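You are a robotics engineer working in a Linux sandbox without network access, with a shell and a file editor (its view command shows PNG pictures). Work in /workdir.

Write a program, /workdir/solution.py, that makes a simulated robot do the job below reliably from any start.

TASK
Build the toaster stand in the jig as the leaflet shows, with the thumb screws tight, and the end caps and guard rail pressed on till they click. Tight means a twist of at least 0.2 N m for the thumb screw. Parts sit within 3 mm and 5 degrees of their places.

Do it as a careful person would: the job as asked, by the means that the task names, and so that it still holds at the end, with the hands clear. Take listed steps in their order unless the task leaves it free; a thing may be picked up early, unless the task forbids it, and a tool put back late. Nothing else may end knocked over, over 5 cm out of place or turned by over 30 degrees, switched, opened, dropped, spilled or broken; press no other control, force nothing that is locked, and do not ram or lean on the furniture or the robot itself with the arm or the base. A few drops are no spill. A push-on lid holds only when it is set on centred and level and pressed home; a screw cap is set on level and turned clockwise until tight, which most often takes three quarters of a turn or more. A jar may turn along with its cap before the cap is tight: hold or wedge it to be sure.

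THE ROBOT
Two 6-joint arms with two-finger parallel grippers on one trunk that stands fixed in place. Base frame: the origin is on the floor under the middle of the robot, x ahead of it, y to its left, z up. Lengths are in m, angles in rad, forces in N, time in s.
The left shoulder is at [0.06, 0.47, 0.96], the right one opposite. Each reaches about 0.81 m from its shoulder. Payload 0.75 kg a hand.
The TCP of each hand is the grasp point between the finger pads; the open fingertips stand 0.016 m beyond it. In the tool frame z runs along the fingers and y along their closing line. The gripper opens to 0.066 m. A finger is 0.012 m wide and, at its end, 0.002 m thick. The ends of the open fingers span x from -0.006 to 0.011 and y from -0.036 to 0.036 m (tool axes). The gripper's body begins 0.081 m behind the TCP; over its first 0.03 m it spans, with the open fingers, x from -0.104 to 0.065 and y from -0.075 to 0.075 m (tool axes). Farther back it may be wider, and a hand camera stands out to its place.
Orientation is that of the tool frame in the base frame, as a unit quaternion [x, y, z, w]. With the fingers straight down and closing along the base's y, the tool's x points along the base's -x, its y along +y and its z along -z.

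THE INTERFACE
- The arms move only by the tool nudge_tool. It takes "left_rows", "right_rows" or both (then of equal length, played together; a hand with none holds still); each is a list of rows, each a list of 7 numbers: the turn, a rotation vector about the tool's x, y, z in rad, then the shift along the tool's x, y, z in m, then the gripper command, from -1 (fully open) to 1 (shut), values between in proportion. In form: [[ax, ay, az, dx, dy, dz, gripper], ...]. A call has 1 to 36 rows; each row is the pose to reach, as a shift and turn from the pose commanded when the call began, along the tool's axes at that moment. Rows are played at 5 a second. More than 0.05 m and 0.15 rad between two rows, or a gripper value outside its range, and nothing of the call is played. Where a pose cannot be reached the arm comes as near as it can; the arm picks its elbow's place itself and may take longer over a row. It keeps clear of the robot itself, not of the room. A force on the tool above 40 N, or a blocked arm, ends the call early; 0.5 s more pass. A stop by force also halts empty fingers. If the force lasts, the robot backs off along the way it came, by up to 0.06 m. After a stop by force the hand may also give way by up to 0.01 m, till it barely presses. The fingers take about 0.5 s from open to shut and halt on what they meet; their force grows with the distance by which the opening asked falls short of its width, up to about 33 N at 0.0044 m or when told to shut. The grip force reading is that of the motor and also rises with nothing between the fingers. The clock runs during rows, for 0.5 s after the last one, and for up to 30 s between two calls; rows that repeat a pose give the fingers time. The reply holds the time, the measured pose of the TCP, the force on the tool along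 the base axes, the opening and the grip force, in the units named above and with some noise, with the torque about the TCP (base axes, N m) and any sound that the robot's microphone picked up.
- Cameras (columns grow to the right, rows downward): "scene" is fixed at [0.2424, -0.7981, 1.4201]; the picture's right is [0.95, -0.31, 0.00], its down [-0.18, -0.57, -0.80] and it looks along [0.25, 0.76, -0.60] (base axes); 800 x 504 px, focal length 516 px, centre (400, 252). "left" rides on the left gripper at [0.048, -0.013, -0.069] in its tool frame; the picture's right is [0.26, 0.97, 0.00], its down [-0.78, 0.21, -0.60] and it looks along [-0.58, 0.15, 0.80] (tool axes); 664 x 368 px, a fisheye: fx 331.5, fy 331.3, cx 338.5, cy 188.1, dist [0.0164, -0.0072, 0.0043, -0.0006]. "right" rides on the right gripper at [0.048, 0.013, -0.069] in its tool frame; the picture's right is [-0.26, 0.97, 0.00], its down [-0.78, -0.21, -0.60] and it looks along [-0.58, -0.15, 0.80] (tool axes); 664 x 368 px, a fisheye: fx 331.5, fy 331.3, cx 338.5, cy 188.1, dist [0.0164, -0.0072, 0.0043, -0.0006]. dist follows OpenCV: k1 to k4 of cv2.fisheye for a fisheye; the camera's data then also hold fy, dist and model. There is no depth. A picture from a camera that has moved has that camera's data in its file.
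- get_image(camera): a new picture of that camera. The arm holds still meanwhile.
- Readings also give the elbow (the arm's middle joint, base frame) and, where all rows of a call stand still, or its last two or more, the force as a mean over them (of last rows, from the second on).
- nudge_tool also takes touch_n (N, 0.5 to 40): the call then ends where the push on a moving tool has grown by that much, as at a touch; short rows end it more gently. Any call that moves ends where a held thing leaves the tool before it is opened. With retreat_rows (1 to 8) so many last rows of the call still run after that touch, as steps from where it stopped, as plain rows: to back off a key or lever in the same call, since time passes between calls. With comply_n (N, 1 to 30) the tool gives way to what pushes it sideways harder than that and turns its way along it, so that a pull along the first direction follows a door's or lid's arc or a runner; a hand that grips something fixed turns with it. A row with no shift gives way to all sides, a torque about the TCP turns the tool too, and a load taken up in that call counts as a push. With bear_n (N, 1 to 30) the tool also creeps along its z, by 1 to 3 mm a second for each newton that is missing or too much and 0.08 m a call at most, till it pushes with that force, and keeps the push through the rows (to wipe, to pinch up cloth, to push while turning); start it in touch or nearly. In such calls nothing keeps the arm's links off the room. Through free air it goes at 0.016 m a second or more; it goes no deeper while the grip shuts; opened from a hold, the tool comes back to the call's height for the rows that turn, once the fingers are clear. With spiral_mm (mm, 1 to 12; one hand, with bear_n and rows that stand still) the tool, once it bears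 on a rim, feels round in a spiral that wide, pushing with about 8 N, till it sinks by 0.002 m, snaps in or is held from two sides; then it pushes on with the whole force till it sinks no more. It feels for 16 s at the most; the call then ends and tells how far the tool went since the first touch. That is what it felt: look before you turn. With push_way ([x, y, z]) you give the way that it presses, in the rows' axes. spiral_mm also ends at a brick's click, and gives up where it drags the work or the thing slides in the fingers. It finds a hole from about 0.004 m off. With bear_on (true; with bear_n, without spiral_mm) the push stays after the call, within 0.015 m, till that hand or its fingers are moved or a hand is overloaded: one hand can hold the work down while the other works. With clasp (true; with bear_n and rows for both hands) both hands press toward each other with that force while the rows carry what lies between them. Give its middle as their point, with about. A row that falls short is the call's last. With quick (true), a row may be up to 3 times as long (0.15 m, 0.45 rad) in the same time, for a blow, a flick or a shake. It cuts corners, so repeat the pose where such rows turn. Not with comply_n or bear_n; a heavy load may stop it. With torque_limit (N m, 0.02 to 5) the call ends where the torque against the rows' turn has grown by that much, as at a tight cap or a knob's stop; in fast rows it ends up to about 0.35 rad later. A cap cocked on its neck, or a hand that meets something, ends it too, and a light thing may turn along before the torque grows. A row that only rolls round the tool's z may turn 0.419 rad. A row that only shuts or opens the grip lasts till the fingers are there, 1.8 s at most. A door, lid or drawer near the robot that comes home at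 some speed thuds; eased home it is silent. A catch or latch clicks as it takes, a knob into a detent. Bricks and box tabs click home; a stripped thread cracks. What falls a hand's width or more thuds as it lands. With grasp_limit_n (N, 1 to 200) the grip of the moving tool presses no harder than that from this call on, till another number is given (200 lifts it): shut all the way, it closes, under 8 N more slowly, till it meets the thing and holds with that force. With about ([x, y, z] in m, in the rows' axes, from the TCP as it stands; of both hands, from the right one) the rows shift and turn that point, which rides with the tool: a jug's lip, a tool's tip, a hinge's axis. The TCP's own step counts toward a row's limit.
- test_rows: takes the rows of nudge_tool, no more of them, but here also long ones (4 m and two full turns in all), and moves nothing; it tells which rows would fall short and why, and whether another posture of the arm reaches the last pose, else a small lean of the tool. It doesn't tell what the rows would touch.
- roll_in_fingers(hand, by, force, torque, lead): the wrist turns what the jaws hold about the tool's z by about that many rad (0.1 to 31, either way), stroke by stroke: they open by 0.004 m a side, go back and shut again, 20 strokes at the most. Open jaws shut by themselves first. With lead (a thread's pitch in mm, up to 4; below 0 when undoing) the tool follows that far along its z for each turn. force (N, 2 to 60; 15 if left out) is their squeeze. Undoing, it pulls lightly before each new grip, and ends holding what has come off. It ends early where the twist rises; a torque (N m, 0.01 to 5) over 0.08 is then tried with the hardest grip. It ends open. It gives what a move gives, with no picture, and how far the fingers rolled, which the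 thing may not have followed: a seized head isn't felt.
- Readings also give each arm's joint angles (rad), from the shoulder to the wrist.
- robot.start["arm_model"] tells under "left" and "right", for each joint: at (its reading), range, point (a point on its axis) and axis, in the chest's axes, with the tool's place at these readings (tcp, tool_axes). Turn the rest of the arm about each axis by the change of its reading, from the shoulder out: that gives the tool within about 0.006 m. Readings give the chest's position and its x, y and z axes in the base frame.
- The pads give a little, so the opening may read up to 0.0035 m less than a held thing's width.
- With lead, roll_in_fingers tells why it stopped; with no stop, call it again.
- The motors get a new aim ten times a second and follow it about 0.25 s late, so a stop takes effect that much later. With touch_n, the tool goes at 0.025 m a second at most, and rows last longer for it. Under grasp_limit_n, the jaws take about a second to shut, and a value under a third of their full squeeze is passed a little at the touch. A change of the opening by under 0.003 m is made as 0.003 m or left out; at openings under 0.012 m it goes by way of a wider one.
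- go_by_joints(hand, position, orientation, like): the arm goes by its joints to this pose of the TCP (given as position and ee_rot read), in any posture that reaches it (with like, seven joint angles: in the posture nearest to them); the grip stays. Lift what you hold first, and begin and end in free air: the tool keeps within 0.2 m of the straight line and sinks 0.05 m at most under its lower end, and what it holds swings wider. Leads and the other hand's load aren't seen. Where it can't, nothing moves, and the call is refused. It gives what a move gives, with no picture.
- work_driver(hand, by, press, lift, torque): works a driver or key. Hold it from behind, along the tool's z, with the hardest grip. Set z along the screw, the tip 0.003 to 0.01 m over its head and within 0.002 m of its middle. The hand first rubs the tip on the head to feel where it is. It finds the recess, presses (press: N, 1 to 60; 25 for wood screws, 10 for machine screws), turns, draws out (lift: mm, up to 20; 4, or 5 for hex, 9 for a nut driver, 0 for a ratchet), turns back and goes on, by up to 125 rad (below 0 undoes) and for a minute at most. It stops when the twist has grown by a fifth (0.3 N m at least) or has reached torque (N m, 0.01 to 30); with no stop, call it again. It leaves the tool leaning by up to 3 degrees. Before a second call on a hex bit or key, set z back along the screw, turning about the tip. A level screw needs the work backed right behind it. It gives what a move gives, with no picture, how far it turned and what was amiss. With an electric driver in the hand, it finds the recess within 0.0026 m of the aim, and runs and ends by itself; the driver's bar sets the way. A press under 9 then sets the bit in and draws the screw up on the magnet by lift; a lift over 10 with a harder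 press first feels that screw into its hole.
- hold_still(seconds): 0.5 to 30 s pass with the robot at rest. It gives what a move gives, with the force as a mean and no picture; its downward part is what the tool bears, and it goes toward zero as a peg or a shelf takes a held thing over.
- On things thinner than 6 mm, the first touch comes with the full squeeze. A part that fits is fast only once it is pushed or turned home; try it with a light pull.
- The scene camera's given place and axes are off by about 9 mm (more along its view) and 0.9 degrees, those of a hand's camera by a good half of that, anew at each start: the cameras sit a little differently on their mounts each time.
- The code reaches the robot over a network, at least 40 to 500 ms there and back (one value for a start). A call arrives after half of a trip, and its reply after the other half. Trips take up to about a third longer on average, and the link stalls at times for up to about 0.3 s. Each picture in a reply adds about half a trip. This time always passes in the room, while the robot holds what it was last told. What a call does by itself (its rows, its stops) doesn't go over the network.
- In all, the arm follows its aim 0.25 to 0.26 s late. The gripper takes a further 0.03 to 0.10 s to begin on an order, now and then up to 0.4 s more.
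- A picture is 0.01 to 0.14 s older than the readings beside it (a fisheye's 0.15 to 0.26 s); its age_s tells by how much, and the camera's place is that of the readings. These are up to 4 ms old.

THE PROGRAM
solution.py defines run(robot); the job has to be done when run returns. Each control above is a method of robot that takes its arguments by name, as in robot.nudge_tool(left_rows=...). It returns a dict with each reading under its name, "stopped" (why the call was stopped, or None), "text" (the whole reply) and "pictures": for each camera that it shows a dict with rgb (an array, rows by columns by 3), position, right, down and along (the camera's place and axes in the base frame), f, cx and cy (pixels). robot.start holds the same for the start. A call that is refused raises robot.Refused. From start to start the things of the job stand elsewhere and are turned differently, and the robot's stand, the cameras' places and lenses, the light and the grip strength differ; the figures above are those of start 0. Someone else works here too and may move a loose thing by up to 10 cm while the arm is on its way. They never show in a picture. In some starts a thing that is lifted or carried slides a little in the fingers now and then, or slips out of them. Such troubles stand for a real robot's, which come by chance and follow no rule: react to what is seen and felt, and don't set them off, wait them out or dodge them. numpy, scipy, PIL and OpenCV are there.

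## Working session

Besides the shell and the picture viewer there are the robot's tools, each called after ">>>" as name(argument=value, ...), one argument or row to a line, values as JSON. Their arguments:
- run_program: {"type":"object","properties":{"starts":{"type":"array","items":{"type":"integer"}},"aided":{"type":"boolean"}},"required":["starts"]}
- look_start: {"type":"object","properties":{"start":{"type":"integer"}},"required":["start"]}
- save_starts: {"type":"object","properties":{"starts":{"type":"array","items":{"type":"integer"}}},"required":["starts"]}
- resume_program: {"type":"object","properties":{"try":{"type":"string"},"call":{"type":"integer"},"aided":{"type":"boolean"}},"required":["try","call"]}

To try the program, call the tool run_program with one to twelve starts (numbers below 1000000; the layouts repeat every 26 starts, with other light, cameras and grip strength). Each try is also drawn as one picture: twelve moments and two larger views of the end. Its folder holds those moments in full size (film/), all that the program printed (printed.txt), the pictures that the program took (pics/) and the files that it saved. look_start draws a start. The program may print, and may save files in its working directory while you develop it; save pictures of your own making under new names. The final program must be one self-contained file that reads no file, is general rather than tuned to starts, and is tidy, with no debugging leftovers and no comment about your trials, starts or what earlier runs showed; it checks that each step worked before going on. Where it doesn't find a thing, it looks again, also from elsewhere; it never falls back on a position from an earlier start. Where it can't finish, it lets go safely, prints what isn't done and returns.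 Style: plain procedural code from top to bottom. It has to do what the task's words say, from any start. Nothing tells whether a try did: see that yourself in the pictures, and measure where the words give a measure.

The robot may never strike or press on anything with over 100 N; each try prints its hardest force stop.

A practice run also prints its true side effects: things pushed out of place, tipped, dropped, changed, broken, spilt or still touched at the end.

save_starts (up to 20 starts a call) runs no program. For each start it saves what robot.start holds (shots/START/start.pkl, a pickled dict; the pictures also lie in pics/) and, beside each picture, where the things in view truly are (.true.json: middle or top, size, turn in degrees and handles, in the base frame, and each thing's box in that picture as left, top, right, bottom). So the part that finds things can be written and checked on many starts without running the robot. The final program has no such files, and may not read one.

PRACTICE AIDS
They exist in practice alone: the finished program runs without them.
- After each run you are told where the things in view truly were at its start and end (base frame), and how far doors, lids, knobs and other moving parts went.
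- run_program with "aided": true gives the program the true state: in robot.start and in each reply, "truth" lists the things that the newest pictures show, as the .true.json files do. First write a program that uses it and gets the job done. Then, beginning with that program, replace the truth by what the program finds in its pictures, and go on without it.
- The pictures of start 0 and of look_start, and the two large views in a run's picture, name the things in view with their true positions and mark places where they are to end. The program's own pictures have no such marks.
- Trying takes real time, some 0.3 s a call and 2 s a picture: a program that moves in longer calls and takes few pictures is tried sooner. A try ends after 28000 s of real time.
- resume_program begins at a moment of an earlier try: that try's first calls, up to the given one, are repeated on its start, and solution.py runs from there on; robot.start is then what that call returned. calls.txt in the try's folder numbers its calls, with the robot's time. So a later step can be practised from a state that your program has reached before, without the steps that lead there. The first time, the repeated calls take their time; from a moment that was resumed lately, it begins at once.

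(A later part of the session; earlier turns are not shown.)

```bash
cd /workdir; cat src/h_look.py src/k_seats.py src/b_forms.py
```

```text
# ---------------------------------------------------------------- looking

def viewpoints(arm, target, near, far, lowest, count):
    """Poses of the hand from which its camera has the target above or between its fingers."""
    height = RANDOM.uniform(np.sin(lowest), 1, count)
    around = RANDOM.uniform(0, 2 * np.pi, count)
    ways = -np.column_stack([np.sqrt(1 - height ** 2) * np.cos(around), np.sqrt(1 - height ** 2) * np.sin(around), height])
    across = unit(np.cross(ways, RANDOM.normal(size=(count, 3))))
    axes = np.stack([across, np.cross(ways, across), ways], -1)
    off_centre = RANDOM.normal(size=(count, 3)) * (0.08, 0.12, 0) + (-0.2, 0, 0)
    cameras = np.tile(np.eye(4), (count, 1, 1))
    cameras[:, :3, :3] = axes @ Rotation.from_rotvec(off_centre).as_matrix()
    cameras[:, :3, 3] = target - ways * RANDOM.uniform(near, far, (count, 1))
    return cameras @ inverse(world.cameras[arm.name].pose), cameras[:, :3, 3], ways


def go_to_see(arm, points, near, far, seen_from=(), lowest=35 * DEG, wanted=0.035):
    """Take the hand to where its camera sees these points well, from another side than before."""
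    points = np.atleast_2d(points)
    target = points.mean(0)
    tools, eyes, ways = viewpoints(arm, target, near, far, lowest, 4000)
    q = readings_for(arm, tools)
    merit = -1.2 * joint_span(q, arm.q) - 0.5 * np.linalg.norm(eyes - target, axis=1) / far - 0.3 * ways[:, 2]
    for eye in seen_from:
        merit -= 1.2 * ramp(np.arccos(np.clip(ways @ unit(target - eye), -1, 1)), 50 * DEG, 0) * (norm(target - eye) < 1.3 * far)
    usable = np.nonzero((leeway(q) > 0.12) & (q[:, 2] > 0.8))[0]
    usable = usable[np.argsort(-merit[usable])][:150]
    if len(usable):
        usable = usable[arm_gap(arm, q[usable]) >= wanted][:40]
    pieces = gather([(form, T) for form, T in obstacles([arm.held], walls=False)] + hulls_of(other_arm(arm)))
    for k in usable:
        merit[k] -= 3 * hidden(eyes[k], points, pieces, -1.5 * MM).mean()
    return any(travel(arm, q[k]) for k in sorted(usable, key=lambda k: -merit[k])[:4])


def orange_spots(view):
    """The orange blobs that have about the size of a socket: their pixels, places on the table and sizes."""
    mask = (tone_maps(view, 0)[TONES.index("orange")] > 50).astype(np.uint8)
    _, _, stats, centres = cv2.connectedComponentsWithStats(cv2.morphologyEx(mask, cv2.MORPH_CLOSE, np.ones((5, 5))))
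    spots = []
    for centre, area in zip(centres[1:], stats[1:, 4]):
        ray = rays_of(view, centre)[0]
        distance = (TABLE + SOCKETS[0, 2] - view.pose[2, 3]) / min(ray[2], -1e-3)
        size = np.sqrt(area) / view.focal[0] * distance
        if area >= 40 and 0.014 < size < 0.06:
            spots.append(Record(pixel=centre, point=view.pose[:3, 3] + distance * ray, size=size))
    return spots


def take_sockets(view, jig):
    """Take a picture's orange blobs for the jig's sockets, the likeliest pair first; gives how many are taken."""
    refresh(view)
    pairs, taken = list(itertools.product(orange_spots(view), range(4))), 0
    while pairs:
        options, moves = [], rates_between(jig, world.cameras[view.camera])
        for spot, k in pairs:
            point, across = carry(jig.pose, SOCKETS[k]), any_axes(rays_of(view, spot.pixel)[0])[:, :2].T
            rates, miss = across @ (step_at(jig.pose[:3, 3], point) @ moves)[3:], across @ (view.pose[:3, 3] - point)
            noise = np.eye(2) * np.interp(spot.size, (0.018, 0.032), (0.011, 0.004)) ** 2
            options.append((miss @ np.linalg.solve(rates @ world.spread @ rates.T + noise, miss), spot, k, rates, miss, noise))
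        surprise, spot, k, *lesson = min(options, key=lambda option: option[0])
        if surprise > 12:
            break
        learn(*lesson)
        refresh(view)
        pairs, taken = [pair for pair in pairs if pair[0] is not spot and pair[1] != k], taken + 1
    return taken


def jig_from(views):
    """The jig's rough pose from its orange sockets, or None if fewer than three show."""
    spots = [spot.point for view in views for spot in orange_spots(view)]
    if len(spots) < 3:
        return None
    spots = np.array(spots) * (1, 1, 0)
    best, found = 0, None
    for yaw in np.arange(-90, 90, 3) * DEG:
        corners = SOCKETS * (1, 1, 0) @ turn(yaw * Z).T
        for middle in (spots[:, None] - corners).reshape(-1, 3):
            near = np.exp(-(cdist(spots, middle + corners) / 0.04) ** 2)
            if np.sort(near.max(0))[1] > 0.3 and near.sum() + 2 * near.max(0).sum() > best:
                best = near.sum() + 2 * near.max(0).sum()
                middle = middle + np.average(spots[:, None] - corners - middle, (0, 1), near + 1e-9)
                found = pose(middle + TABLE * Z, turn(yaw * Z))
    return found


def park(arm):
    rest = readings_for(arm, pose((0.27, -0.5 * arm.sign, 1.1), np.diag([-1.0, 1, -1])))
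    return joint_span(arm.q, rest) < 0.03 or travel(arm, rest, tries=((0.025, 400), (0.013, 1200), (0.006, 2400)))


def views_of(arm, points, count, near, far, before=(), lowest=35 * DEG, fit=True):
    """Pictures of some points from other sides than before; what is known already is fitted to each."""
    views = []
    for _ in range(count):
        if go_to_see(arm, points, near, far, [view.pose[:3, 3] for view in (*before, *views)], lowest):
            views.append(look(arm.name) if fit else picture_of(arm.name))
    return views


# ---------------------------------------------------------------- where the parts belong

# For each kind: how deep it sinks from first touch to its seat, and the points of it that have to find their holes.
DEPTHS = {"frame": 0.036, "brace": 0.018, "shelf": 0.012, "screw": 0.012, "cap": 0.01, "rail": 0.013, "hook": 0.0165}
TIPS = {"frame": [(x * POST_X, 0, 0) for x in SIDES], "brace": [(x * 120, 0, -7.5) for x in SIDES],
        "shelf": [(0, y * FRAME_Y, 0) for y in SIDES], "screw": [(0, 0, -12)], "cap": oblong(0, 0, 8, 8, 0),
        "rail": [(x * BUSH_Y, 0, 0) for x in SIDES], "hook": oblong(0, 0, 2.7, 5.1, -16.5)}
RESTING = {"screw": 0.006, "cap": 0.001, "rail": 0.001}
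TURNS = {"brace": 2, "rail": 2, "cap": 4, "screw": 24}


def seat(kind, name, base, at, yaw=0):
    """A place for a part on a base thing, in mm and degrees."""
    return Record(kind=kind, name=name, base=base, pose=pose(np.multiply(at, MM), turn(yaw * DEG * Z)), thing=None, pins=None,
                  turns=0, fast=False, turned=0.0, rest=RESTING.get(kind, 0.0) * ("tray" not in base.kind))


def mounted(kind):
    return [each.thing for each in world.seats if each.kind == kind and each.thing]


def seats_for(kind):
    """The places of one step of the leaflet, the farthest from the robot first."""
    jig, names = things_of("jig")[0], {-1: "right", 1: "left"}
    if kind == "frame":
        return [seat(kind, f"{names[y]} side frame", jig, (0, y * FRAME_Y, 12), 90 + 90 * y) for y in (1, -1)]
    frames = sorted(mounted("frame"), key=lambda frame: place(frame)[1, 3])
    if kind == "brace":
        seats = [seat(kind, f"{name} cross brace", jig, (x, 0, 68.5), 90) for name, x in zip(("back", "middle", "front"), BRACE_X)]
        for each, x in zip(seats, BRACE_X):
            each.pins = [(frames[0], (x, 20, 56.5)), (frames[1], (-x, 20, 56.5))]
        return seats
    if kind == "shelf":
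        seats = [seat(kind, "shelf", jig, (0, 0, 182))]
        seats[0].pins = [(frame, (0, 0, 170)) for frame in frames]
        return seats
    corners = [(x, y, f"{row} {names[y]}") for x, row in ((1, "back"), (-1, "front")) for y in SIDES]
    if kind == "cap":
        return [seat(kind, name + " end cap", frames[y > 0], (-y * x * POST_X, 0, 195)) for x, y, name in corners]
    shelf = mounted("shelf")[0]
    if kind == "screw":
        return [seat(kind, name + " thumb screw", shelf, (x * SCREW_X, y * FRAME_Y, 4)) for x, y, name in corners]
    if kind == "rail":
        return [seat(kind, "guard rail", shelf, (BUSH_X, 0, 4), 90)]
    return [seat(kind, f"hook {k + 3}", shelf, (POCKET_X, k * POCKET_PITCH, 18)) for k in range(-2, 3)]


def goal_of(seat, turns=0):
    """The pose of a part in its seat; a part that spans the frames goes by where their pins truly are."""
    T = place(seat.base) @ seat.pose
    if seat.pins:
        a, b = (carry(place(frame), np.multiply(point, MM)) for frame, point in seat.pins)
        T = turned(pose((a + b) / 2, T[:3, :3]), np.cross(place(seat.base)[:3, 1], unit(b - a)))
    return T @ pose(R=turn(2 * np.pi * turns / TURNS.get(seat.kind, 1) * Z))


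def ways_into(seats, cost=0.0):
    return [Record(pose=goal_of(seat, turns), seat=seat, turns=turns, cost=cost)
            for seat in seats for turns in range(TURNS.get(seat.kind, 1))]


def lodgings_for(thing, seats):
    """Other free places in which a part can be left standing, to be taken anew."""
    kind = thing.kind
    if thing.lodged or kind not in ("brace", *SMALL):
        return []
    places = [each for each in world.seats if each.kind == kind and not any(each is wanted for wanted in seats)]
    if kind in ("screw", "hook"):
        places += [seat(kind, "place in the tray", tray, at) for tray in things_of("small tray") for at in TRAY_PLACES[kind][2]]
    others = [(other.form, place(other)) for other in world.things if other.kind in (kind, *SMALL) and other is not thing]
    return ways_into([each for each in places if gaps_to(placed_balls(goal_of(each), thing.form.balls), others).min() > 5 * MM], 0.5)


def plan_for(thing, seats, shunned=()):
    if thing.kind == "screw" and not in_hand(thing):
        thing.pose = thing.pose @ pose(R=turn(np.arctan2(-place(thing)[2, 0], place(thing)[2, 1]) * Z))
    plan = plan_move(thing, ways_into(seats), lodgings_for(thing, seats), shunned)
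    if not plan and thing.kind == "shelf" and world.boldness > 1 and not in_hand(thing):
        return drawing_plan(thing, [place(thing), drawn_forth(place(thing))])
    return plan


# ---------------------------------------------------------------- the things (sizes in mm, z up)

TABLE = 0.74
SIDES = (-1, 1)
SMALL = ("cap", "screw", "hook")
POST_X, FRAME_Y = 102.5, 140
SOCKETS = np.array([(x * POST_X, y * FRAME_Y, 30) for x in SIDES for y in SIDES]) * MM
BRACE_X = (60, 0, -60)
SCREW_X = 45
BUSH_X, BUSH_Y = 77, 100
POCKET_X, POCKET_PITCH = -98.3, 50


def wire(path, radius, tone="steel"):
    return [rod(a, b, radius, tone) for a, b in zip(path, path[1:])]


def jig_pieces():
    pieces = [box(0, 0, 125, 170, 0, 12, "steel")]
    for x in SIDES:
        for y in SIDES:
            pieces += [box(x * POST_X, y * FRAME_Y, 14, 14, 12, 48, "orange"),
                       mark(oblong(x * POST_X, y * FRAME_Y, 10.2, 10.2, 48))]
    return pieces


def frame_pieces():
    """The posts stand on z = 0 and the tabs point along y."""
    pieces = [box(x * POST_X, 0, 7.5, 7.5, 0, 205, "dark") for x in SIDES]
    pieces += [box(0, 0, 96, 7.47, low, low + 15, "dark") for low in (46, 155)]
    for x in BRACE_X:
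        pieces += [box(x, 16.7, 8, 9.3, 46, 49, "dark"), rod((x, 20, 49), (x, 20, 62), 3, "steel"),
                   rod((x, 20, 62), (x, 20, 67), 3, "steel", 1)]
    pieces += [rod((0, 0, 170), (0, 0, 177), 4, "steel"), rod((0, 0, 177), (0, 0, 182), 4, "steel", 1.3)]
    return pieces + [mark(circle((x * SCREW_X, 0, 170), 3.3)) for x in SIDES]


def brace_pieces():
    return [box(0, 0, 129, 7.5, -7.5, 7.5, "dark")] + [mark(circle((x * 120, 0, 7.5), 3.5)) for x in SIDES]


def shelf_pieces():
    """The pockets are on the side of -x."""
    pieces = [box(0, 0, 91.9, 167.9, 0.1, 4, "dark")]
    for side in SIDES:
        pieces += [box(side * 91, 0, 1, 168, 0, 18, "dark"), box(0, side * 167, 91.97, 1, 0, 18, "dark"),
                   rod((BUSH_X, side * BUSH_Y, 4), (BUSH_X, side * BUSH_Y, 17), 5.7, "steel")]
        pieces += [mark(circle((x * SCREW_X, side * FRAME_Y, 4), 3.8 if x else 4.4)) for x in (-1, 0, 1)]
    for k in range(-2, 3):
        pieces += [box(POCKET_X, k * POCKET_PITCH, 6.3, 8.5, 4, 18, "steel"),
                   mark(oblong(POCKET_X, k * POCKET_PITCH, 4.4, 6.6, 18))]
    return pieces


def screw_pieces():
    """The collar's underside is at z = 0."""
    return [rod((0, 0, 15), (0, 0, 27), 12.6, "brass"), rod((0, 0, 0), (0, 0, 15), 7, "steel"),
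            rod((0, 0, -12), (0, 0, 0), 3, "steel")]


def rail_pieces():
    bend = [(88 + 12 * np.cos(a), 0, 49 + 12 * np.sin(a)) for a in np.linspace(0, np.pi / 2, 4)]
    half = [(100, 0, 0)] + bend
    return wire(half + [(-x, y, z) for x, y, z in half[::-1]], 3)


def hook_pieces():
    """The tab hangs from the origin; the wire is on the side of -x."""
    bend = [(-21 + 10 * np.cos(a), 0, -32 - 10 * np.sin(a)) for a in np.linspace(0, np.pi, 7)]
    return [box(-5, 0, 9.6, 6.9, 0, 13, "white"), box(0, 0, 2.7, 5.1, -16.5, 0, "white"),
            *wire([(-11, 0, 0), *bend, (-31, 0, -24)], 1.5)]


def frame_tray_pieces():
    pieces = [box(0, 30.5, 150, 134.5, 0, 8.3, "wood")]
    for x in SIDES:
        pieces += [box(x * POST_X, y, 14, 14, 8.3, 28, "wood") for y in (-9, -74)]
        pieces.append(box(x * 80, 98, 4, 55, 8.3, 16.5, "wood"))
    return pieces


def shelf_tray_pieces():
    bushes = [rod((x * BUSH_Y, 143, 8.3), (x * BUSH_Y, 143, 29), 8, "wood") for x in SIDES]
    return [box(0, 28, 175, 135, 0, 8.3, "wood")] + bushes + [box(x * 90, 6.5, 5, 85, 8.3, 20.3, "wood") for x in SIDES]


def small_tray_pieces():
    pieces = [box(32, 0, 55, 175, 0, 8.3, "wood"), box(81.5, 0, 4, 125, 8.3, 58.5, "wood")]
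    pieces += [box(71.2, k * POCKET_PITCH, 6.3, 8.5, 44.5, 58.5, "wood") for k in range(-2, 3)]
    return pieces + [rod((0, 153 - 46.3 * k, 8.3), (0, 153 - 46.3 * k, 22.7), 10, "wood") for k in range(4)]


def finger_pieces(side):
    """One finger in the tool's axes, with its tip at y = 0."""
    sections = [(16, -0.3, 9.4, 0, 2.1), (-37, -18.6, 19.8, 5.3, 24), (-41, -20, 26, 5.7, 26),
                (-50, -23, 29.5, 6, 28), (-81, -25, 24, 6, 34)]
    rings = [oblong((a + b) / 2, side * (c + d) / 2, (b - a) / 2, (d - c) / 2, z) for z, a, b, c, d in sections]
    return [loft(a, b, "plain") for a, b in zip(rings, rings[1:])]


def finger_lines(side):
    """The edges of a finger that its own camera sees."""
    lines = [((9.7, 3, 13.4), (18.2, 20.6, -28)), ((8, 0.1, 16), (1.2, 0, 16)), ((-0.9, 0.2, 14.2), (-19.3, 5.1, -39)),
             ((4.1, 2.2, -5.6), (10.6, 5.4, -38.2)), ((1.8, 2.2, -5.9), (-8.9, 5.1, -36.3))]
    return [mark(np.multiply(line, (1, side, 1)), unit(X - Z), closed=False) for line in lines]


def hand_pieces():
    return [box(0, 0, 30, 75, -108, -81, "plain"), box(0, 0, 28, 32, -215, -108, "plain"),
            box(-80, 0, 24, 22, -132, -86, "plain"), box(-45, 0, 20, 22, -135, -105, "plain")]


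FORMS = {
    "jig": shape(jig_pieces(), 1.5),
    "frame": shape(frame_pieces(), 1.5),
    "brace": shape(brace_pieces(), 1.5),
    "shelf": shape(shelf_pieces(), 1.5),
    "screw": shape(screw_pieces(), 0.8),
    "cap": shape([box(0, 0, 10.9, 10.9, 0, 18, "teal"), mark(oblong(0, 0, 8, 8, 0), -Z)], 0.8),
    "rail": shape(rail_pieces(), 1.5),
    "hook": shape(hook_pieces(), 0.8),
    "frame tray": shape(frame_tray_pieces(), 2),
    "shelf tray": shape(shelf_tray_pieces(), 2),
    "small tray": shape(small_tray_pieces(), 2),
    "stand": shape([box(0, 0, 180, 600, 0, 840, "plain")] + [box(60, y * 470, 75, 75, 840, 1000, "plain") for y in SIDES]),
    "hand": shape(hand_pieces()),
    "link": shape([box(0, 0, 32, 32, -10, 300, "plain")]),
}
FINGER_HULLS = {side: shape(finger_pieces(side)) for side in SIDES}
FINGER_LINES = {side: shape(finger_lines(side), 0.5) for side in SIDES}
```

```bash
cd /workdir; cat src/e_world.py
```

```text
# ---------------------------------------------------------------- what is known of the room
# One Kalman filter holds the errors of the arms, the mounts of the cameras and the poses of the things.

world = Record(robot=None, reading=None, arms={}, cameras={}, bodies=[], things=[], walls=[], seats=[],
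               spread=np.zeros((0, 0)), clicks=0, lost=[], boldness=0)
MASSES = {"frame": 0.3, "brace": 0.1, "shelf": 0.5, "rail": 0.05}


def size_of(turn_deg, shift_mm):
    """Spread of a pose from its turns about and shifts along the base's axes."""
    return np.diag(np.concatenate([np.broadcast_to(turn_deg, 3) * DEG, np.broadcast_to(shift_mm, 3) * MM]) ** 2)


def enrol(body, spread):
    n = len(world.spread)
    body.slot = slice(n, n + len(spread))
    world.spread = np.pad(world.spread, (0, len(spread)))
    world.spread[body.slot, body.slot] = spread
    world.bodies.append(body)
    return body


def add_thing(kind, T, spread):
    thing = Record(kind=kind, form=FORMS[kind], pose=T, parent=None, mass=MASSES.get(kind, 0.02), done=False, lodged=False,
                   raked=0, name=f"{kind} {len(world.bodies)}")
    world.things.append(thing)
    return enrol(thing, spread)


def forget(thing):
    """The thing is not where it was thought to be."""
    attach(thing, None)
    world.things = [other for other in world.things if other is not thing]
    world.lost.append(thing)


def things_of(kind):
    return [thing for thing in world.things if thing.kind == kind]


def place(body):
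    """A body's pose in the base frame."""
    if body.kind == "hand":
        return body.pose
    return body.pose if body.parent is None else place(body.parent) @ body.pose


def rates_of(body):
    """How a body's pose in the base frame changes with the filter's state."""
    J = np.zeros((6, len(world.spread)))
    if body.kind == "hand":
        links = true_links(body)
        joints = joint_rates(links)
        J[:, body.slot] = np.hstack([joints, joints * weight_torques(links, load_of(body)), np.eye(6)[:, 3:], np.eye(6)])
    elif body.parent is None:
        J[:, body.slot] = np.eye(6)
    else:
        parent = place(body.parent)
        J = step_at(parent[:3, 3], place(body)[:3, 3]) @ rates_of(body.parent)
        J[:, body.slot] = both(parent[:3, :3])
    return J


def rates_between(body, other):
    """How a body's pose changes with the state as seen from another body, in the base's axes."""
    return rates_of(body) - step_at(place(other)[:3, 3], place(body)[:3, 3]) @ rates_of(other)


def attach(thing, parent):
    """From now on the thing moves with this body, or with none."""
    T = place(thing)
    frame = np.eye(4) if parent is None else place(parent)
    change = np.eye(len(world.spread))
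    change[thing.slot] = both(frame[:3, :3].T) @ (rates_of(thing) if parent is None else rates_between(thing, parent))
    world.spread = change @ world.spread @ change.T
    thing.pose, thing.parent = inverse(frame) @ T, parent


def loosen(thing, spread, about=None):
    """The thing may have moved by this much, about its origin or another point."""
    M = np.eye(6) if about is None else step_at(about, place(thing)[:3, 3])
    if thing.parent is not None:
        M = both(place(thing.parent)[:3, :3].T) @ M
    world.spread[thing.slot, thing.slot] += M @ spread @ M.T


def unsettle(thing, turn_deg, shift_mm):
    """A thing at rest may have been pushed about a little."""
    tilt = 0.02 if thing.kind == "jig" or "tray" in thing.kind else 0.15
    loosen(thing, size_of((tilt * turn_deg, tilt * turn_deg, turn_deg), (shift_mm, shift_mm, tilt * shift_mm)),
           middle_of(thing.form, place(thing)))


def root_of(body):
    """The hand that holds a thing, or the thing on the table that bears it."""
    return body if body.kind == "hand" or body.parent is None else root_of(body.parent)


def in_hand(thing):
    return root_of(thing) if root_of(thing).kind == "hand" else None


def set_place(thing, T, spread, parent=None):
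    """Forget what was known of the thing's pose and start from this one."""
    thing.pose, thing.parent = T if parent is None else inverse(place(parent)) @ T, parent
    world.spread[thing.slot, :] = world.spread[:, thing.slot] = 0
    loosen(thing, spread)


def correct(change):
    for body in world.bodies:
        if body.kind == "hand":
            body.errors = body.errors + change[body.slot]
            body.pose = true_links(body).tool
        else:
            body.pose = moved(body.pose, change[body.slot])


def learn(rates, miss, noise):
    """Take in that rates times the state's error is found to be the miss."""
    shared = world.spread @ rates.T
    gain = shared @ np.linalg.inv(rates @ shared + noise)
    world.spread = world.spread - gain @ shared.T
    correct(gain @ miss)


def set_joints(arm, q):
    fade = np.exp(-norm((q - arm.q) * (1, 1, 0.7, 0.4, 0.4, 0.2)) / 0.6)
    drift = slice(arm.slot.start + DRIFT.start, arm.slot.stop)
    world.spread[drift, :] *= fade
    world.spread[:, drift] *= fade
    world.spread[drift, drift] += np.diag((1 - fade ** 2) * DRIFT_SIZE ** 2)
    arm.errors = np.append(arm.errors[:DRIFT.start], arm.errors[DRIFT] * fade)
    arm.q = q
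    arm.pose = true_links(arm).tool


def take_reading(reading):
    world.reading = reading
    for arm in world.arms.values():
        set_joints(arm, read_joints(arm, reading))
        arm.opening = reading[arm.name + "_opening"]


def set_up(robot):
    start = robot.start
    world.robot, world.bodies, world.things, world.spread = robot, [], [], np.zeros((0, 0))
    for name, sign in zip(HANDS, SIDES):
        shoulder = np.round(np.add(start["chest position"], start["arm_model"][name]["point"][1]), 3)
        arm = Record(kind="hand", name=name, sign=sign, shoulder=shoulder, errors=np.zeros(len(ERROR_SIZE)), held=None,
                     grip=-1.0)
        arm.q = arm.aim = read_joints(arm, start)
        world.arms[name] = enrol(arm, np.diag(ERROR_SIZE ** 2))
    take_reading(start)
    for name in (*HANDS, "scene"):
        T, arm = make_view(name, start["pictures"][name]).pose, world.arms.get(name)
        camera = Record(kind="camera", parent=arm, pose=T if arm is None else inverse(arm.pose) @ T)
        world.cameras[name] = enrol(camera, size_of(0.45, 4.5) if arm else size_of(0.8, 10))


def other_arm(arm):
    return world.arms[HANDS[arm.name == "left"]]


def finger_place(arm, side):
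    return arm.pose @ pose((0, side * 0.4875 * arm.opening, 0))


def hulls_of(arm):
    links = true_links(arm)
    return [(FINGER_HULLS[side], finger_place(arm, side)) for side in SIDES] + [
        (FORMS["hand"], arm.pose), (FORMS["link"], pose(links.elbow, links.fore)),
        (FORMS["link"], pose(links.shoulder, axes_from(links.elbow - links.shoulder, links.upper[:, 1])))]


def arm_hulls():
    return gather([placed for arm in world.arms.values() for placed in hulls_of(arm)])


def thing_hulls(skip=None):
    return gather([(thing.form, place(thing)) for thing in world.things if thing is not skip])


# ---------------------------------------------------------------- fitting shapes to pictures

def lay_on(views, form, T, spread, blockers):
    """Lay a shape on the edges of pictures, from a pose with a known spread.

    Gives the step from that pose, what the edges tell of it, how well they fit (0 to 1) and the points' count.
    """
    def outlines(step, spacing):
        pieces = blockers and joined(gather([(form, moved(T, step))]), blockers)
        lines = [outline(view, form, moved(T, step), pieces, view.hulls, spacing) for view in views]
        return [(view, line) for view, line in zip(views, lines) if len(line.index) > 5]

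    step = np.zeros(6)
    seen = outlines(step, 4)
    if not seen:
        return step, np.zeros((6, 6)), 0.0, 0
    rates = np.vstack([line.rate for _, line in seen])
    doubt = np.sqrt(((rates @ spread) * rates).sum(1).mean())
    if doubt > 2.5:
        sparse = outlines(step, 4 * max(1, len(rates) / 150))
        step = search([(view, line, np.eye(6)) for view, line in sparse], spread, 3000 if doubt > 8 else 1200)
        seen = outlines(step, 4)
        if not seen:
            return step, np.zeros((6, 6)), 0.0, 0
        rates = np.vstack([line.rate for _, line in seen])
    for view, line in seen:
        find_edges(view, line, 6)
    edges = Record(found=np.vstack([line.found for _, line in seen]),
                   strength=np.vstack([line.strength for _, line in seen]))
    begun = step
    for blur in (2.5, 2.5, 2, 2, 1.5, 1.5, 1, 1, 0.8, 0.8):
        aim, weight = pull_of(edges, rates @ (step - begun), min(blur, 0.8 + doubt))
        told = rates.T @ (rates * weight[:, None]) / (1 + blur ** 2)
        pull = rates.T @ (weight * (aim + rates @ begun)) / (1 + blur ** 2)
        step = spread @ np.linalg.solve(np.eye(6) + told @ spread, pull)
    rims = np.concatenate([line.rim for _, line in seen])
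    return step, told, float(np.average(weight, weights=np.where(rims, 1, 0.4)) / 0.8), len(weight)


def refresh(view):
    """Place the view's camera and the arms as they were when it was taken, by what is known now."""
    for arm, (q, opening) in zip(world.arms.values(), view.arms):
        set_joints(arm, q)
        arm.opening = opening
    view.pose, view.hulls = place(world.cameras[view.camera]), arm_hulls()


def measure(view, body, form, T, blockers, least_fit=0.55):
    """Fit a shape that moves with a body to a picture, and take the result into the filter."""
    camera = world.cameras[view.camera]
    refresh(view)
    if blockers is None:
        view.hulls = None
    rates = step_at(place(body)[:3, 3], T[:3, 3]) @ rates_between(body, camera)
    middle = carry(T, form.corners.mean(0))
    slack = 0.15 + 0.7 * norm(middle - view.pose[:3, 3])
    M = step_at(middle, T[:3, 3])
    shared = world.spread @ rates.T
    spread = rates @ shared + M @ size_of(slack * MM / np.ptp(form.corners, axis=0).max() / DEG, slack) @ M.T
    step, told, fit, count = lay_on([view], form, T, spread, blockers)
    if fit >= least_fit and count >= 12:
        world.spread = world.spread - shared @ told @ np.linalg.solve(np.eye(6) + spread @ told, shared.T)
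        world.spread = (world.spread + world.spread.T) / 2
        correct(shared @ np.linalg.solve(spread, step))
    return fit, count


def measure_fingers(view):
    arm = world.arms[view.camera]
    for side in SIDES * 2:
        measure(view, arm, FINGER_LINES[side], finger_place(arm, side), None)
    refresh(view)


def shows(view, thing):
    fit, count = view.fits[thing.name]
    return fit >= 0.55 and count >= 12


def belies(view, thing):
    fit, count = view.fits[thing.name]
    return fit < 0.55 and count >= 12


def measure_things(view, things):
    """Fit the things to a picture, the surest first."""
    for thing in sorted(things, key=lambda t: np.trace(world.spread[t.slot, t.slot][3:, 3:]) - 1e-9 * len(t.form.rank)):
        view.fits[thing.name] = measure(view, thing, thing.form, place(thing), thing_hulls(thing))
    refresh(view)


def follow_up(view, root, group):
    """If a thing and what it bears fit a picture poorly, see whether they have been pushed aside."""
    def fit_of_all():
        fits, counts = np.transpose([view.fits[thing.name] for thing in group])
        return fits @ counts / counts.sum() if counts.sum() > 120 else np.nan

    before = fit_of_all()
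    if before < 0.58:
        spread, fits, states = world.spread.copy(), dict(view.fits), [dict(vars(body)) for body in world.bodies]
        unsettle(root, 2, 7)
        for thing in sorted(group, key=lambda thing: -fits[thing.name][1]):
            measure_things(view, [thing])
        trace("follow up", root.name, before, fit_of_all())  #D
        if not fit_of_all() > max(before + 0.15, 0.68):
            world.spread, view.fits = spread, fits
            for body, state in zip(world.bodies, states):
                vars(body).update(state)
            refresh(view)


def fit_near(thing, views, T, spread):
    """Lay a thing on pictures near a pose, without taking the result into the filter."""
    blockers = thing_hulls(thing)
    for scale in (1, 0.05):
        T = moved(T, lay_on(views, thing.form, T, scale * spread, blockers)[0])
    fits, counts = np.transpose([lay_on([view], thing.form, T, slack_of(thing, T, 0.4), blockers)[2:] for view in views])
    return Record(pose=T, fit=fits @ counts / max(counts.sum(), 12), count=counts.sum(), merit=(fits - 0.4) @ counts)


def slack_of(thing, T, shift_mm):
    """The spread of a pose in which a thing's ends may be off by so much."""
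    M = step_at(middle_of(thing.form, T), T[:3, 3])
    return M @ size_of(2 * shift_mm * MM / (thing.form.high - thing.form.low).max() / DEG, shift_mm) @ M.T


def picture_of(camera, reply=None):
    view = make_view(camera, (reply or world.robot.get_image(camera=camera))["pictures"][camera])
    view.arms = [(arm.q, arm.opening) for arm in world.arms.values()]
    refresh(view)
    return view


def look(camera, things=None):
    view, things = picture_of(camera), world.things if things is None else things
    measure_things(view, things)
    for root in things:
        if root.parent is None and root.kind not in SMALL:
            follow_up(view, root, [thing for thing in things if root_of(thing) is root])
    return view
```

```bash
cd /workdir; cat src/j_grasp.py
```

```text
# ---------------------------------------------------------------- choosing grips

MARGINS, LEAST_MARGIN = (0.009, 0.005), 0.0028
BACK_OFF = 0.04
PICK_LIFTS = {"frame": 0.04, "brace": 0.035, "shelf": 0.04, "screw": 0.035, "cap": 0.03, "rail": 0.04, "hook": 0.035}
GRIPS = {}


def pinches(centre, closing, approach, width, tilts, depths, cost=0.0):
    """Grips across a place of a thing (mm), leaning by each tilt about the closing line, either way round."""
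    found = []
    for tilt, side, depth in itertools.product(tilts, SIDES, depths):
        R = axes_from(turn(closing * tilt * DEG) @ approach, side * closing)
        found.append((pose((centre - R @ (3, 0, depth)) * MM, R), width * MM, cost + 0.012 * max(depth - 6, 0) ** 2))
    return found


def pinches_of(kind):
    fan, half, ring = range(-90, 91, 10), range(-60, 61, 15), range(-180, 180, 10)
    if kind == "jig":
        return [pinches((-POST_X, y * FRAME_Y, z), axis, -Z, 28, fan, [6, 10]) for y in SIDES for z in (32, 39) for axis in (X, Y)]
    if kind == "frame":
        top = [pinches((x, 0, 162.5), Y, -Z, 15, fan, [3]) for x in range(-60, 61, 15)]
        return top + [pinches((x, 0, 162.5), Z, y * Y, 15, half, [3], 0.5) for x in (-65, -22, 22, 65) for y in SIDES]
    if kind == "brace":
        flat = [pinches((x, 0, 0), Y, -Z, 15, half, [6, 10]) for x in range(-60, 61, 20)]
        corners = [pinches((x, 0, 0), turn(X * roll * DEG) @ Y, turn(X * roll * DEG) @ -Z, 21.1, range(-40, 41, 10), [4, 7], 1.0)
                   for x in range(-80, 81, 20) for roll in (-50, -41, 41, 50)]
        return flat + corners + [pinches((x, 0, 5), Y, -Z, 15, [0], [13], 2.0) for x in (-20, 0, 20)]
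    if kind == "shelf":
        tilts = (*range(-25, 26, 5), -60, -45, -35, 35, 45, 60)
        pocket = [pinches((-97.3, 0, z), X, -Z, 14.6, tilts, [9], 0.15 * (z - 13)) for z in (13, 14, 15)]
        return pocket + [pinches((-91, y, 9), Z, X, 18, half, [-8]) for y in (-38, -32, -25, 25, 32, 38)]
    if kind == "rail":
        return [pinches((x, 0, 61), turn(X * roll * DEG) @ Y, turn(X * roll * DEG) @ -Z, 6, half, [6], 0.4 * (abs(roll) < 40))
                for x in range(-60, 61, 30) for roll in range(-90, 91, 15)]
    if kind == "screw":
        knob = [pinches((0, 0, 21), turn(Z * a * DEG) @ X, -Z, 25.2, ring, [6, 10]) for a in range(0, 180, 15)]
        brim = [pinches((10.5 * np.cos(a), 10.5 * np.sin(a), 21), Z, -np.array([np.cos(a), np.sin(a), 0]), 12, [0], [14.5], 1.2)
                for a in np.arange(0, 360, 10) * DEG]
        return knob + brim + [pinches((0, 0, 7), axis, -Z, 14, ring, [10], 1.5) for axis in (X, Y)]
    if kind == "cap":
        sides = [pinches((0, 0, 10), axis, -Z, 21.8, ring, [8, 11]) for axis in (X, Y)]
        corners = [pinches((0, 0, z), turn(Z * a * DEG) @ X, -Z, 30.4, range(-85, 86, 5), [7, 11], 0.8 + 0.05 * (z + abs(a % 90 - 45)))
                   for a in (35, 45, 55, 125, 135, 145) for z in (10, 14)]
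        return sides + corners + [pinches((0, 0, 9), Z, X, 18, range(0, 360, 15), [9], 1.0)]
    head = [pinches((-5, 0, z), axis, -Z, width, ring, [9, 11, 13], 0.15 * (z - 7)) for axis, width in ((X, 19.2), (Y, 13.8)) for z in (7, 9)]
    shank = [pinches((-11, 0, -25), turn(Z * a * DEG) @ X, -Z, 3, range(0, 360, 20), [13], 1.5) for a in range(0, 180, 30)]
    ends = [pinches((x, y, -1.75), Z, X, 29.5, ring, [12], 0.7 - 0.1 * x + 0.1 * abs(y)) for x in (0, -3) for y in (-2.5, 0, 2.5)]
    return head + shank + ends + [pinches((-17, 0, -38), Y, Z, 3, range(0, 360, 15), [9], 1.0)]


def grips_of(kind):
    """The poses of the tool on a thing, in the thing's axes, with their widths and how little each is liked."""
    if kind not in GRIPS:
        tools, widths, costs = map(np.array, zip(*itertools.chain(*pinches_of(kind))))
        clear = np.ones(len(tools), bool)
        for arm, back in itertools.product(world.arms.values(), (0, 0.012, 0.025)):
            balls = hand_at(arm, backed(tools, back), widths + 2 * MARGINS[-1])
            clear &= gap_to(balls.reshape(-1, 4), FORMS[kind], np.eye(4)).reshape(len(tools), -1).min(1) > 1.5 * MM
        GRIPS[kind] = Record(tools=tools[clear], widths=widths[clear], costs=costs[clear])
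    return GRIPS[kind]


def backed(T, distance):
    return T @ pose((0, 0, -distance))


def raised(T, height):
    return pose(height * Z) @ T


def drawn_forth(T):
    """The shelf's pose when it has been drawn toward the robot and away from the frame beside it."""
    ahead = carry(inverse(things_of("jig")[0].pose), T[:3, 3])[0]
    return T @ pose((0.018, -np.clip(ahead + 0.121, 0.04, 0.06) * np.sign(T[0, 1]), 0))


def tipping(T):
    """The shelf's poses as the side with the pockets is raised about the other, and then all of it."""
    starts = [T @ pose((-0.018 * min(1, k / 5), 0, 0)) for k in range(17)]
    poses = [turned(start, 4 * k * DEG * T[:3, 1], carry(start, (0.085, 0, 0))) for k, start in enumerate(starts)]
    return np.array(poses + [raised(poses[-1], 0.04)])


def hand_at(arm, tools, openings):
    """The balls of a hand for many poses, each with its own opening."""
    balls = placed_balls(tools, hand_balls(arm, 0))
    sides = np.repeat([0.5, -0.5, 0], [len(FINGER_BALLS), len(FINGER_BALLS), len(body_balls(1))])
    balls[..., :3] += sides[:, None] * (tools[:, :3, 1] * openings[:, None])[:, None]
    return balls


def reach_cost(arm, mass, *stages):
    """How hard it is for an arm to take a load through poses that lie near each other; infinite if it can't."""
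    q = joints_for(arm, np.array(stages), true_shoulder(arm)) - arm.errors[OFFSETS]
    room = leeway(q).min(0)
    cost = 0.6 * ramp(room, 0.3, 0) ** 2 + 1.2 * ramp(q[0, ..., 2], 1.2, 0.42) ** 2 + 0.5 * ramp(q[0, ..., 4], 0.6, 0.15)
    usable = (room > 0.04 - 0.025 * world.boldness) & (np.ptp(q, axis=0).max(-1) < 1) & (q[0, ..., 2] > least_bend(mass))
    return np.where(usable, cost + ramp(q[0, ..., 2] - least_bend(mass), 0.4, 0) ** 2, np.inf)


def way_cost(thing, a, b):
    """How long the way between joint angles is; on a very long one the shelf would be rolled over."""
    return (0.5 + 8 * thing.mass) * joint_span(a, b) + 20 * (thing.kind == "shelf") * ramp(np.abs(a - b).max(-1), 2.3, 3)


def room_cost(arm, tools, widths, lift, placed):
    """How tight it is for the hand to get to these poses and lift from them, and the margin to open the fingers by."""
    def gap(chosen, poses, openings):
        return np.concatenate([room_gap(hand_at(arm, poses[part], openings[part]), placed)
                               for part in np.array_split(chosen, len(chosen) // 300 + 1)]) + 0.8 * MM * world.boldness

    margins = np.array(MARGINS + (LEAST_MARGIN,) * (world.boldness > 0))
    gaps, free = np.full((len(margins), len(tools)), -1.0), np.arange(len(tools))
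    for k in reversed(range(len(margins))):
        gaps[k, free] = gap(free, tools, widths + 2 * margins[k])
        free = free[gaps[k, free] > 0]
    free = np.nonzero(gaps[-1] > 0)[0]
    if len(free):
        links = chain(arm, joints_for(arm, tools[free], true_shoulder(arm)), true_shoulder(arm))
        others = [room_gap(link_balls(links), placed) - 8 * MM]
        others += [gap(free, backed(tools, back), widths + 2 * margins[-1]) for back in (0.012, 0.025, BACK_OFF)]
        others += [gap(free, raised(tools, share * lift), widths) for share in (0, 0.5, 1)]
        gaps[:, free] = np.minimum(gaps[:, free], np.min(others, 0))
    costs = np.where(gaps > 0.3 * MM, 2.5 * ramp(gaps, 7 * MM, 0) ** 2 + 0.3 * ramp(gaps, 0.025, 0), np.inf)
    costs += np.array([0, 0.3, 1.8])[:len(margins), None]
    return costs.min(0), margins[costs.argmin(0)]


def costs_at(arm, thing, grips, poses, lift, chosen=None, load=None):
    """For each pose of a thing and each grip, how hard it is to take it or leave it there, and the fingers' margin."""
    poses = np.array(poses)[:, None]
    tools = poses @ grips.tools
    costs = reach_cost(arm, thing.mass if load is None else load, tools, raised(tools, lift), backed(tools, BACK_OFF))
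    costs += weight_cost(thing, poses, grips.tools)
    if chosen is not None:
        costs[:, ~chosen] = np.inf
    margins, (i, k) = np.zeros(costs.shape), np.nonzero(costs < 9)
    if len(i):
        keys = np.round(np.column_stack([tools[i, k, :3].reshape(-1, 12), grips.widths[k]]) * 2000 + 0.123)
        _, first, same = np.unique(keys, axis=0, return_index=True, return_inverse=True)
        yielding = [other for other in world.things if world.boldness > 1 and other.kind in SMALL and not other.done]
        room, margin = room_cost(arm, tools[i, k][first], grips.widths[k][first], lift, obstacles([thing, *yielding]))
        margins[i, k] = margin[same]
        costs[i, k] += room[same]
    return np.where(margins > 0, costs, np.inf), margins


def lies_loose(thing):
    """Whether it is a small thing that does not stand in a hole."""
    places = usual_places(thing.kind) if thing.kind in ("screw", "hook") else []
    return thing.kind in SMALL and not thing.lodged and all(apart_from(place(thing), T) > 4 * MM for T in places)


def costs_of_taking(arm, thing, grips):
    """For each grip, how hard it is to take a thing from where it rests, the fingers' margin and the joints after it."""
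    T, lift = place(thing), 0.003 if thing.kind == "shelf" or lies_loose(thing) else PICK_LIFTS[thing.kind]
    (costs,), (margins,) = costs_at(arm, thing, grips, [T], lift, load=min(thing.mass, 0.2))
    if thing.kind == "brace" and not thing.lodged:
        costs[grips.widths > 16 * MM] = np.inf
    if thing.kind == "shelf":
        tools, T = tipping(T)[:, None] @ grips.tools, tipping(T)[-1]
        costs += reach_cost(arm, 0.2, tools[:-1], tools[1:]).max(0) + reach_cost(arm, thing.mass, tools[-1]) - 1
        gaps = np.min([room_gap(hand_at(arm, each, grips.widths), obstacles([thing])) for each in tools[2::2]], 0)
        costs += np.where(grips.widths < 16 * MM, 9 * ramp(gaps, 0.008, 0), np.inf)
    return Record(costs=costs + grips.costs, margins=margins, q=readings_for(arm, T @ grips.tools))


def costs_of_leaving(arm, thing, grips, goals, lift, chosen=None):
    """For each grip, how hard it is to leave a thing at the easiest of some goals, that goal, the margin and the joints."""
    poses = np.array([goal.pose for goal in goals])
    costs, margins = costs_at(arm, thing, grips, poses, lift, chosen)
    costs += [[goal.cost] for goal in goals]
    if thing.kind == "shelf":
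        costs[:, grips.widths < 16 * MM] = np.inf
    best = costs.argmin(0)
    return Record(costs=costs.min(0), goals=[goals[k] for k in best], margins=margins[best, np.arange(len(best))],
                  q=readings_for(arm, poses[best] @ grips.tools))


def grip_of(arm, grips, k, margin):
    return Record(arm=arm, tool=grips.tools[k], width=grips.widths[k], cost=grips.costs[k], margin=margin)


def cheapest(plans):
    return min((plan for plan in plans if plan and np.isfinite(plan.cost)), key=lambda plan: plan.cost, default=None)


def drawing_plan(thing, poses, chosen=None):
    """The easiest grip by which to draw a thing through some poses without lifting it, or None."""
    grips, plans = grips_of(thing.kind), []
    for arm in world.arms.values():
        costs, margins = costs_at(arm, thing, grips, poses, 0.006, chosen, load=0.2)
        total = costs.sum(0) + grips.costs
        grip = grip_of(arm, grips, total.argmin(), margins[:, total.argmin()].min())
        plans.append(Record(way="draw", cost=total.min(), first=grip, last=grip, to=Record(pose=poses[-1])))
    return cheapest(plans)


def raking_plan(thing):
    """The easiest way to drag a thing out of a nook under the tips of the shut fingers, or None."""
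    T, placed, plans = place(thing), obstacles([thing]), []
    middle = carry(T, (-0.005, 0, 0.0065)) if thing.kind == "hook" else middle_of(thing.form, T)
    top, balls = np.append(middle[:2], carry(T, thing.form.corners)[:, 2].max()), placed_balls(raised(T, 2 * MM), thing.form.balls)
    shifts = 0.03 * spin(np.arange(24) * np.pi / 12, 2)[:, :, 0]
    moving = balls + np.pad(shifts, ((0, 0), (0, 1)))[:, None, None] * np.linspace(0.25, 1, 4)[:, None, None]
    probes = np.pad((top + shifts)[:, None] + np.outer((0.005, 0.02, 0.035, 0.05), Z), ((0, 0), (0, 0), (0, 1)))
    merits = gaps_to(probes.reshape(-1, 4), placed).reshape(len(shifts), -1).mean(1) + 2 * np.minimum(room_gap(moving, placed), 0).sum(1)
    shift = shifts[np.argmax(merits - np.maximum(place(things_of("jig")[0])[0, 3] - 0.25 - (top + shifts)[:, 0], 0))]
    tools = [pose(top, turn(a * DEG * Z) @ turn(tilt * DEG * axis) @ turn(np.pi * Y)) @ pose((-0.004, 0, -0.016))
             for a in range(0, 360, 15) for tilt in range(-50, 51, 10) for axis in (X, Y)]
    for arm in world.arms.values():
        touching = np.array(tools)
        tips = hand_at(arm, touching, np.zeros(len(tools)))
        touching[:, :3, 3] += top - tips[np.arange(len(tools)), (tips[..., 2] - tips[..., 3]).argmin(1), :3] + MM * Z
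        ends = pose(shift) @ touching
        costs = reach_cost(arm, 0, touching, ends, backed(touching, BACK_OFF)) + RANDOM.random(len(tools)) + touching[:, 2, 2]
        for poses in (touching, ends):
            costs += room_cost(arm, poses, np.full(len(tools), -2 * LEAST_MARGIN), 0.005, placed)[0]
        grip = Record(arm=arm, tool=inverse(T) @ touching[costs.argmin()], margin=0)
        plans.append(Record(way="rake", cost=20 + costs.min(), first=grip, last=grip, to=Record(pose=shifted(T, shift))))
    return cheapest(plans)


def some_of(costs, count):
    """A mixed choice of the cheaper grips, as a mask."""
    chosen = np.zeros(len(costs), bool)
    chosen[np.argsort(costs - RANDOM.gumbel(size=len(costs)))[:count]] = True
    return chosen & np.isfinite(costs)


def hands_apart(giver, taker, grips, a, b):
    """For pairs of grips on one thing, how near the two hands come to each other."""
    sets = []
    for arm, chosen in ((giver, a), (taker, b)):
        openings = grips.widths[chosen] + 2 * MARGINS[-1]
        balls = hand_at(arm, grips.tools[chosen], openings - MARGINS[-1])[:, ::2]
        sets.append((balls, hand_at(arm, backed(grips.tools[chosen], 0.015), openings)[:, 1::2]))
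    ours, theirs = (np.concatenate(pair, 1).astype(np.float32) for pair in sets)
    flat = theirs.reshape(-1, 4)
    return np.array([((cdist(flat[:, :3], balls[:, :3]) - balls[:, 3]).min(1) - flat[:, 3]).reshape(len(b), -1).min(1)
                     for balls in ours])


def hand_over_plan(thing, grips, giver, start, end):
    """The cheapest way to pass a thing to the other hand: its cost, both grips' numbers and the pose in the air."""
    taker = other_arm(giver)
    a, b = (np.nonzero(some_of(each.costs, 45 if thing.mass < HEAVY else 14))[0] for each in (start, end))
    if not len(a) or not len(b):
        return np.inf, None, None, None
    gaps = hands_apart(giver, taker, grips, a, b)
    pairs = start.costs[a, None] + end.costs[b] + np.where(gaps > 3 * MM, 2 * ramp(gaps, 0.025, 0) ** 2, np.inf)
    count = min(5000, 1200000 // pairs.size, 60000 // len(a))
    poses = np.tile(np.eye(4), (count, 1, 1, 1))
    if thing.kind == "shelf":
        yaws, leans, rolls = RANDOM.uniform((25, 60, -10), (120, 90, 10), (count, 3)).T * DEG
        poses[:, 0, :3, :3] = spin(-giver.sign * yaws, 2) @ spin(leans, 1) @ spin(rolls, 2)
        poses[:, 0, :3, 3] = RANDOM.uniform((0.24, -0.08, 0.98), (0.38, 0.08, 1.2), (count, 3))
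    else:
        leans = Rotation.from_rotvec(RANDOM.normal(size=(count, 3)) * (1, 1, 0) * (0.8 if thing.mass < 0.08 else 0.1))
        poses[:, 0, :3, :3] = spin(RANDOM.uniform(-np.pi, np.pi, count), 2) @ leans.as_matrix()
        poses[:, 0, :3, 3] = RANDOM.uniform((0.3, -0.15, 0.9), (0.52, 0.15, 1.15), (count, 3))
    poses[:, 0, :3, 3] -= poses[:, 0, :3, :3] @ grips.tools[a, :3, 3].mean(0)
    poses = poses[room_gap(placed_balls(poses[:, 0], thing.form.balls), obstacles([thing])) > 0.03]
    ours, theirs = (reach_cost(arm, min(thing.mass, 0.42), poses @ tools, backed(poses @ tools, BACK_OFF))
                    + care * weight_cost(thing, poses, tools) + way_cost(thing, readings_for(arm, poses @ tools), q)
                    for arm, tools, q, care in ((giver, grips.tools[a], start.q[a], 3 + 30 * (thing.kind == "shelf")),
                                                (taker, grips.tools[b], end.q[b], 3)))
    total = pairs + ours[:, :, None] + theirs[:, None] + 2 * poses[:, :, 2, 3, None] - 2
    for h, i, k in zip(*np.unravel_index(np.argsort(total, None)[:300:3], total.shape)):
        if np.isfinite(total[h, i, k]):
            balls = [arm_balls(arm, true_links(arm, readings_for(arm, poses[h, 0] @ grips.tools[n])), 0.03)
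                     for arm, n in ((giver, a[i]), (taker, b[k]))]
            forearms = min(ball_gap(balls[0][-6:], balls[1]), ball_gap(balls[1][-6:], balls[0]))
            if min(forearms, room_gap(np.vstack(balls), obstacles([thing]))) > 0.025:
                return total[h, i, k], a[i], b[k], poses[h, 0]
    return np.inf, None, None, None


def free_spots(thing):
    """Places on the mounted shelf where a small thing has room."""
    shelves = [shelf for shelf in things_of("shelf") if shelf.done and thing.kind in SMALL]
    spots = [carry(place(shelf), (x, y, 0.004)) for shelf in shelves for x, y in ((-0.045, -0.07), (-0.045, 0.07), (-0.01, 0))]
    return [spot for spot in spots if gaps_to(np.array([[*spot, 0]]), obstacles([thing, *shelves]))[0] > 0.035]


def stations_for(thing):
    """Poses in which a small thing can be laid on the shelf, to be taken anew."""
    rests = {"cap": [np.eye(3), turn(np.pi / 2 * X), turn(-np.pi / 2 * X), turn(np.pi / 2 * Y), turn(-np.pi / 2 * Y)],
             "hook": RESTS["hook"][2:], "screw": [turn(69 * DEG * axis) for axis in (X, Y, -X, -Y)]}.get(thing.kind, [])
    stations = []
    for spot, rest, yaw in itertools.product(free_spots(thing), rests, range(0, 360, 30)):
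        T = pose(R=turn(yaw * DEG * Z) @ rest)
        T[:3, 3] = spot - (*middle_of(thing.form, T)[:2], carry(T, thing.form.corners)[:, 2].min())
        stations.append(Record(pose=T, seat=None, cost=0.0))
    return stations


def stops_on_the_way(thing, grips, stops, ends):
    """Those of some resting places from which a thing goes most easily to its goal, with the cost of that."""
    poses = [stop.pose for stop in stops]
    onward = np.min([(costs_at(arm, thing, grips, poses, 0.03, some_of(ends[arm.name].costs, 25))[0] + ends[arm.name].costs).min(1)
                     for arm in world.arms.values()], 0)
    return [Record(**{**vars(stops[k]), "pose": raised(stops[k].pose, drop), "cost": stops[k].cost + onward[k] + 250 * drop})
            for k in np.argsort(onward)[:40] if np.isfinite(onward[k])
            for drop in ((0, 0.003, 0.007) if in_hand(thing) and not stops[k].seat else (0,))]


def plan_move(thing, goals, lodgings, shunned):
    """The next leg of the easiest way of a thing to one of its goals, or None: two grips and what lies between."""
    grips, arms, holder = grips_of(thing.kind), list(world.arms.values()), in_hand(thing)
    if holder:
        grips = joined(Record(tools=inverse(thing.pose)[None], widths=[holder.width], costs=[holder.grip_cost]), grips)
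    starts, ends, plans = {}, {}, []
    for arm in arms:
        if holder:
            costs = np.where((np.arange(len(grips.costs)) == 0) & (arm is holder), grips.costs, np.inf)
            starts[arm.name] = Record(costs=costs, margins=np.full(len(costs), MARGINS[-1]), q=np.tile(arm.q, (len(costs), 1)))
        else:
            starts[arm.name] = costs_of_taking(arm, thing, grips)
        ends[arm.name] = costs_of_leaving(arm, thing, grips, goals, DEPTHS[thing.kind] + 0.012)
        ends[arm.name].costs += 2 * grips.costs
        for grip in shunned:
            if grip.arm is arm and arm is not holder:
                (ends if holder else starts)[arm.name].costs += 2 * ramp(abs(grips.tools - grip.tool).max((1, 2)), 0.6, 0)
    if not any(np.isfinite(end.costs).any() for end in ends.values()):
        return None
    if not any(np.isfinite(start.costs).any() for start in starts.values()):
        return raking_plan(thing) if world.boldness and thing.raked < 3 and thing.kind in (*SMALL, "brace") else None

    def carrying(way, arm, end, more):
        start = starts[arm.name]
        total = start.costs + end.costs + way_cost(thing, start.q, end.q) + more
        k = total.argmin()
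        way = way or ("lodge" if end.goals[k].seat else "put down")
        return Record(way=way, cost=total[k], first=grip_of(arm, grips, k, start.margins[k]),
                      last=grip_of(arm, grips, k, end.margins[k]), to=end.goals[k])

    def handing(arm, end):
        cost, a, b, T = hand_over_plan(thing, grips, arm, starts[arm.name], end)
        if T is not None:
            return Record(way="hand over", cost=cost + (3 if thing.kind in SMALL else 1.5), to=Record(pose=T),
                          first=grip_of(arm, grips, a, starts[arm.name].margins[a]), last=grip_of(other_arm(arm), grips, b, end.margins[b]))

    def good_enough():
        return cheapest(plans) and cheapest(plans).cost < 3 + 2 * bool(holder)

    plans += [carrying("direct", arm, ends[arm.name], -grips.costs) for arm in arms]
    if not good_enough():
        plans += [handing(arm, ends[other_arm(arm).name]) for arm in arms]
    stops = [] if good_enough() else stations_for(thing) + lodgings
    stops = stops and stops_on_the_way(thing, grips, stops, ends)
    if stops:
        plans += [carrying(None, arm, costs_of_leaving(arm, thing, grips, stops, 0.03, some_of(starts[arm.name].costs, 40)), 0)
                  for arm in arms]
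    if stops and not cheapest(plans):
        chosen = some_of(grips.costs, 250)
        plans += [handing(arm, costs_of_leaving(other_arm(arm), thing, grips, stops[:20], 0.03, chosen)) for arm in arms]
    if world.boldness and not holder and free_spots(thing):
        anyhow = {name: Record(**vars(start), goals=goals[:1] * len(grips.costs)) for name, start in starts.items()}
        plans += [carrying("set aside", arm, anyhow[arm.name], 15) for arm in arms]
    return cheapest(plans)
```

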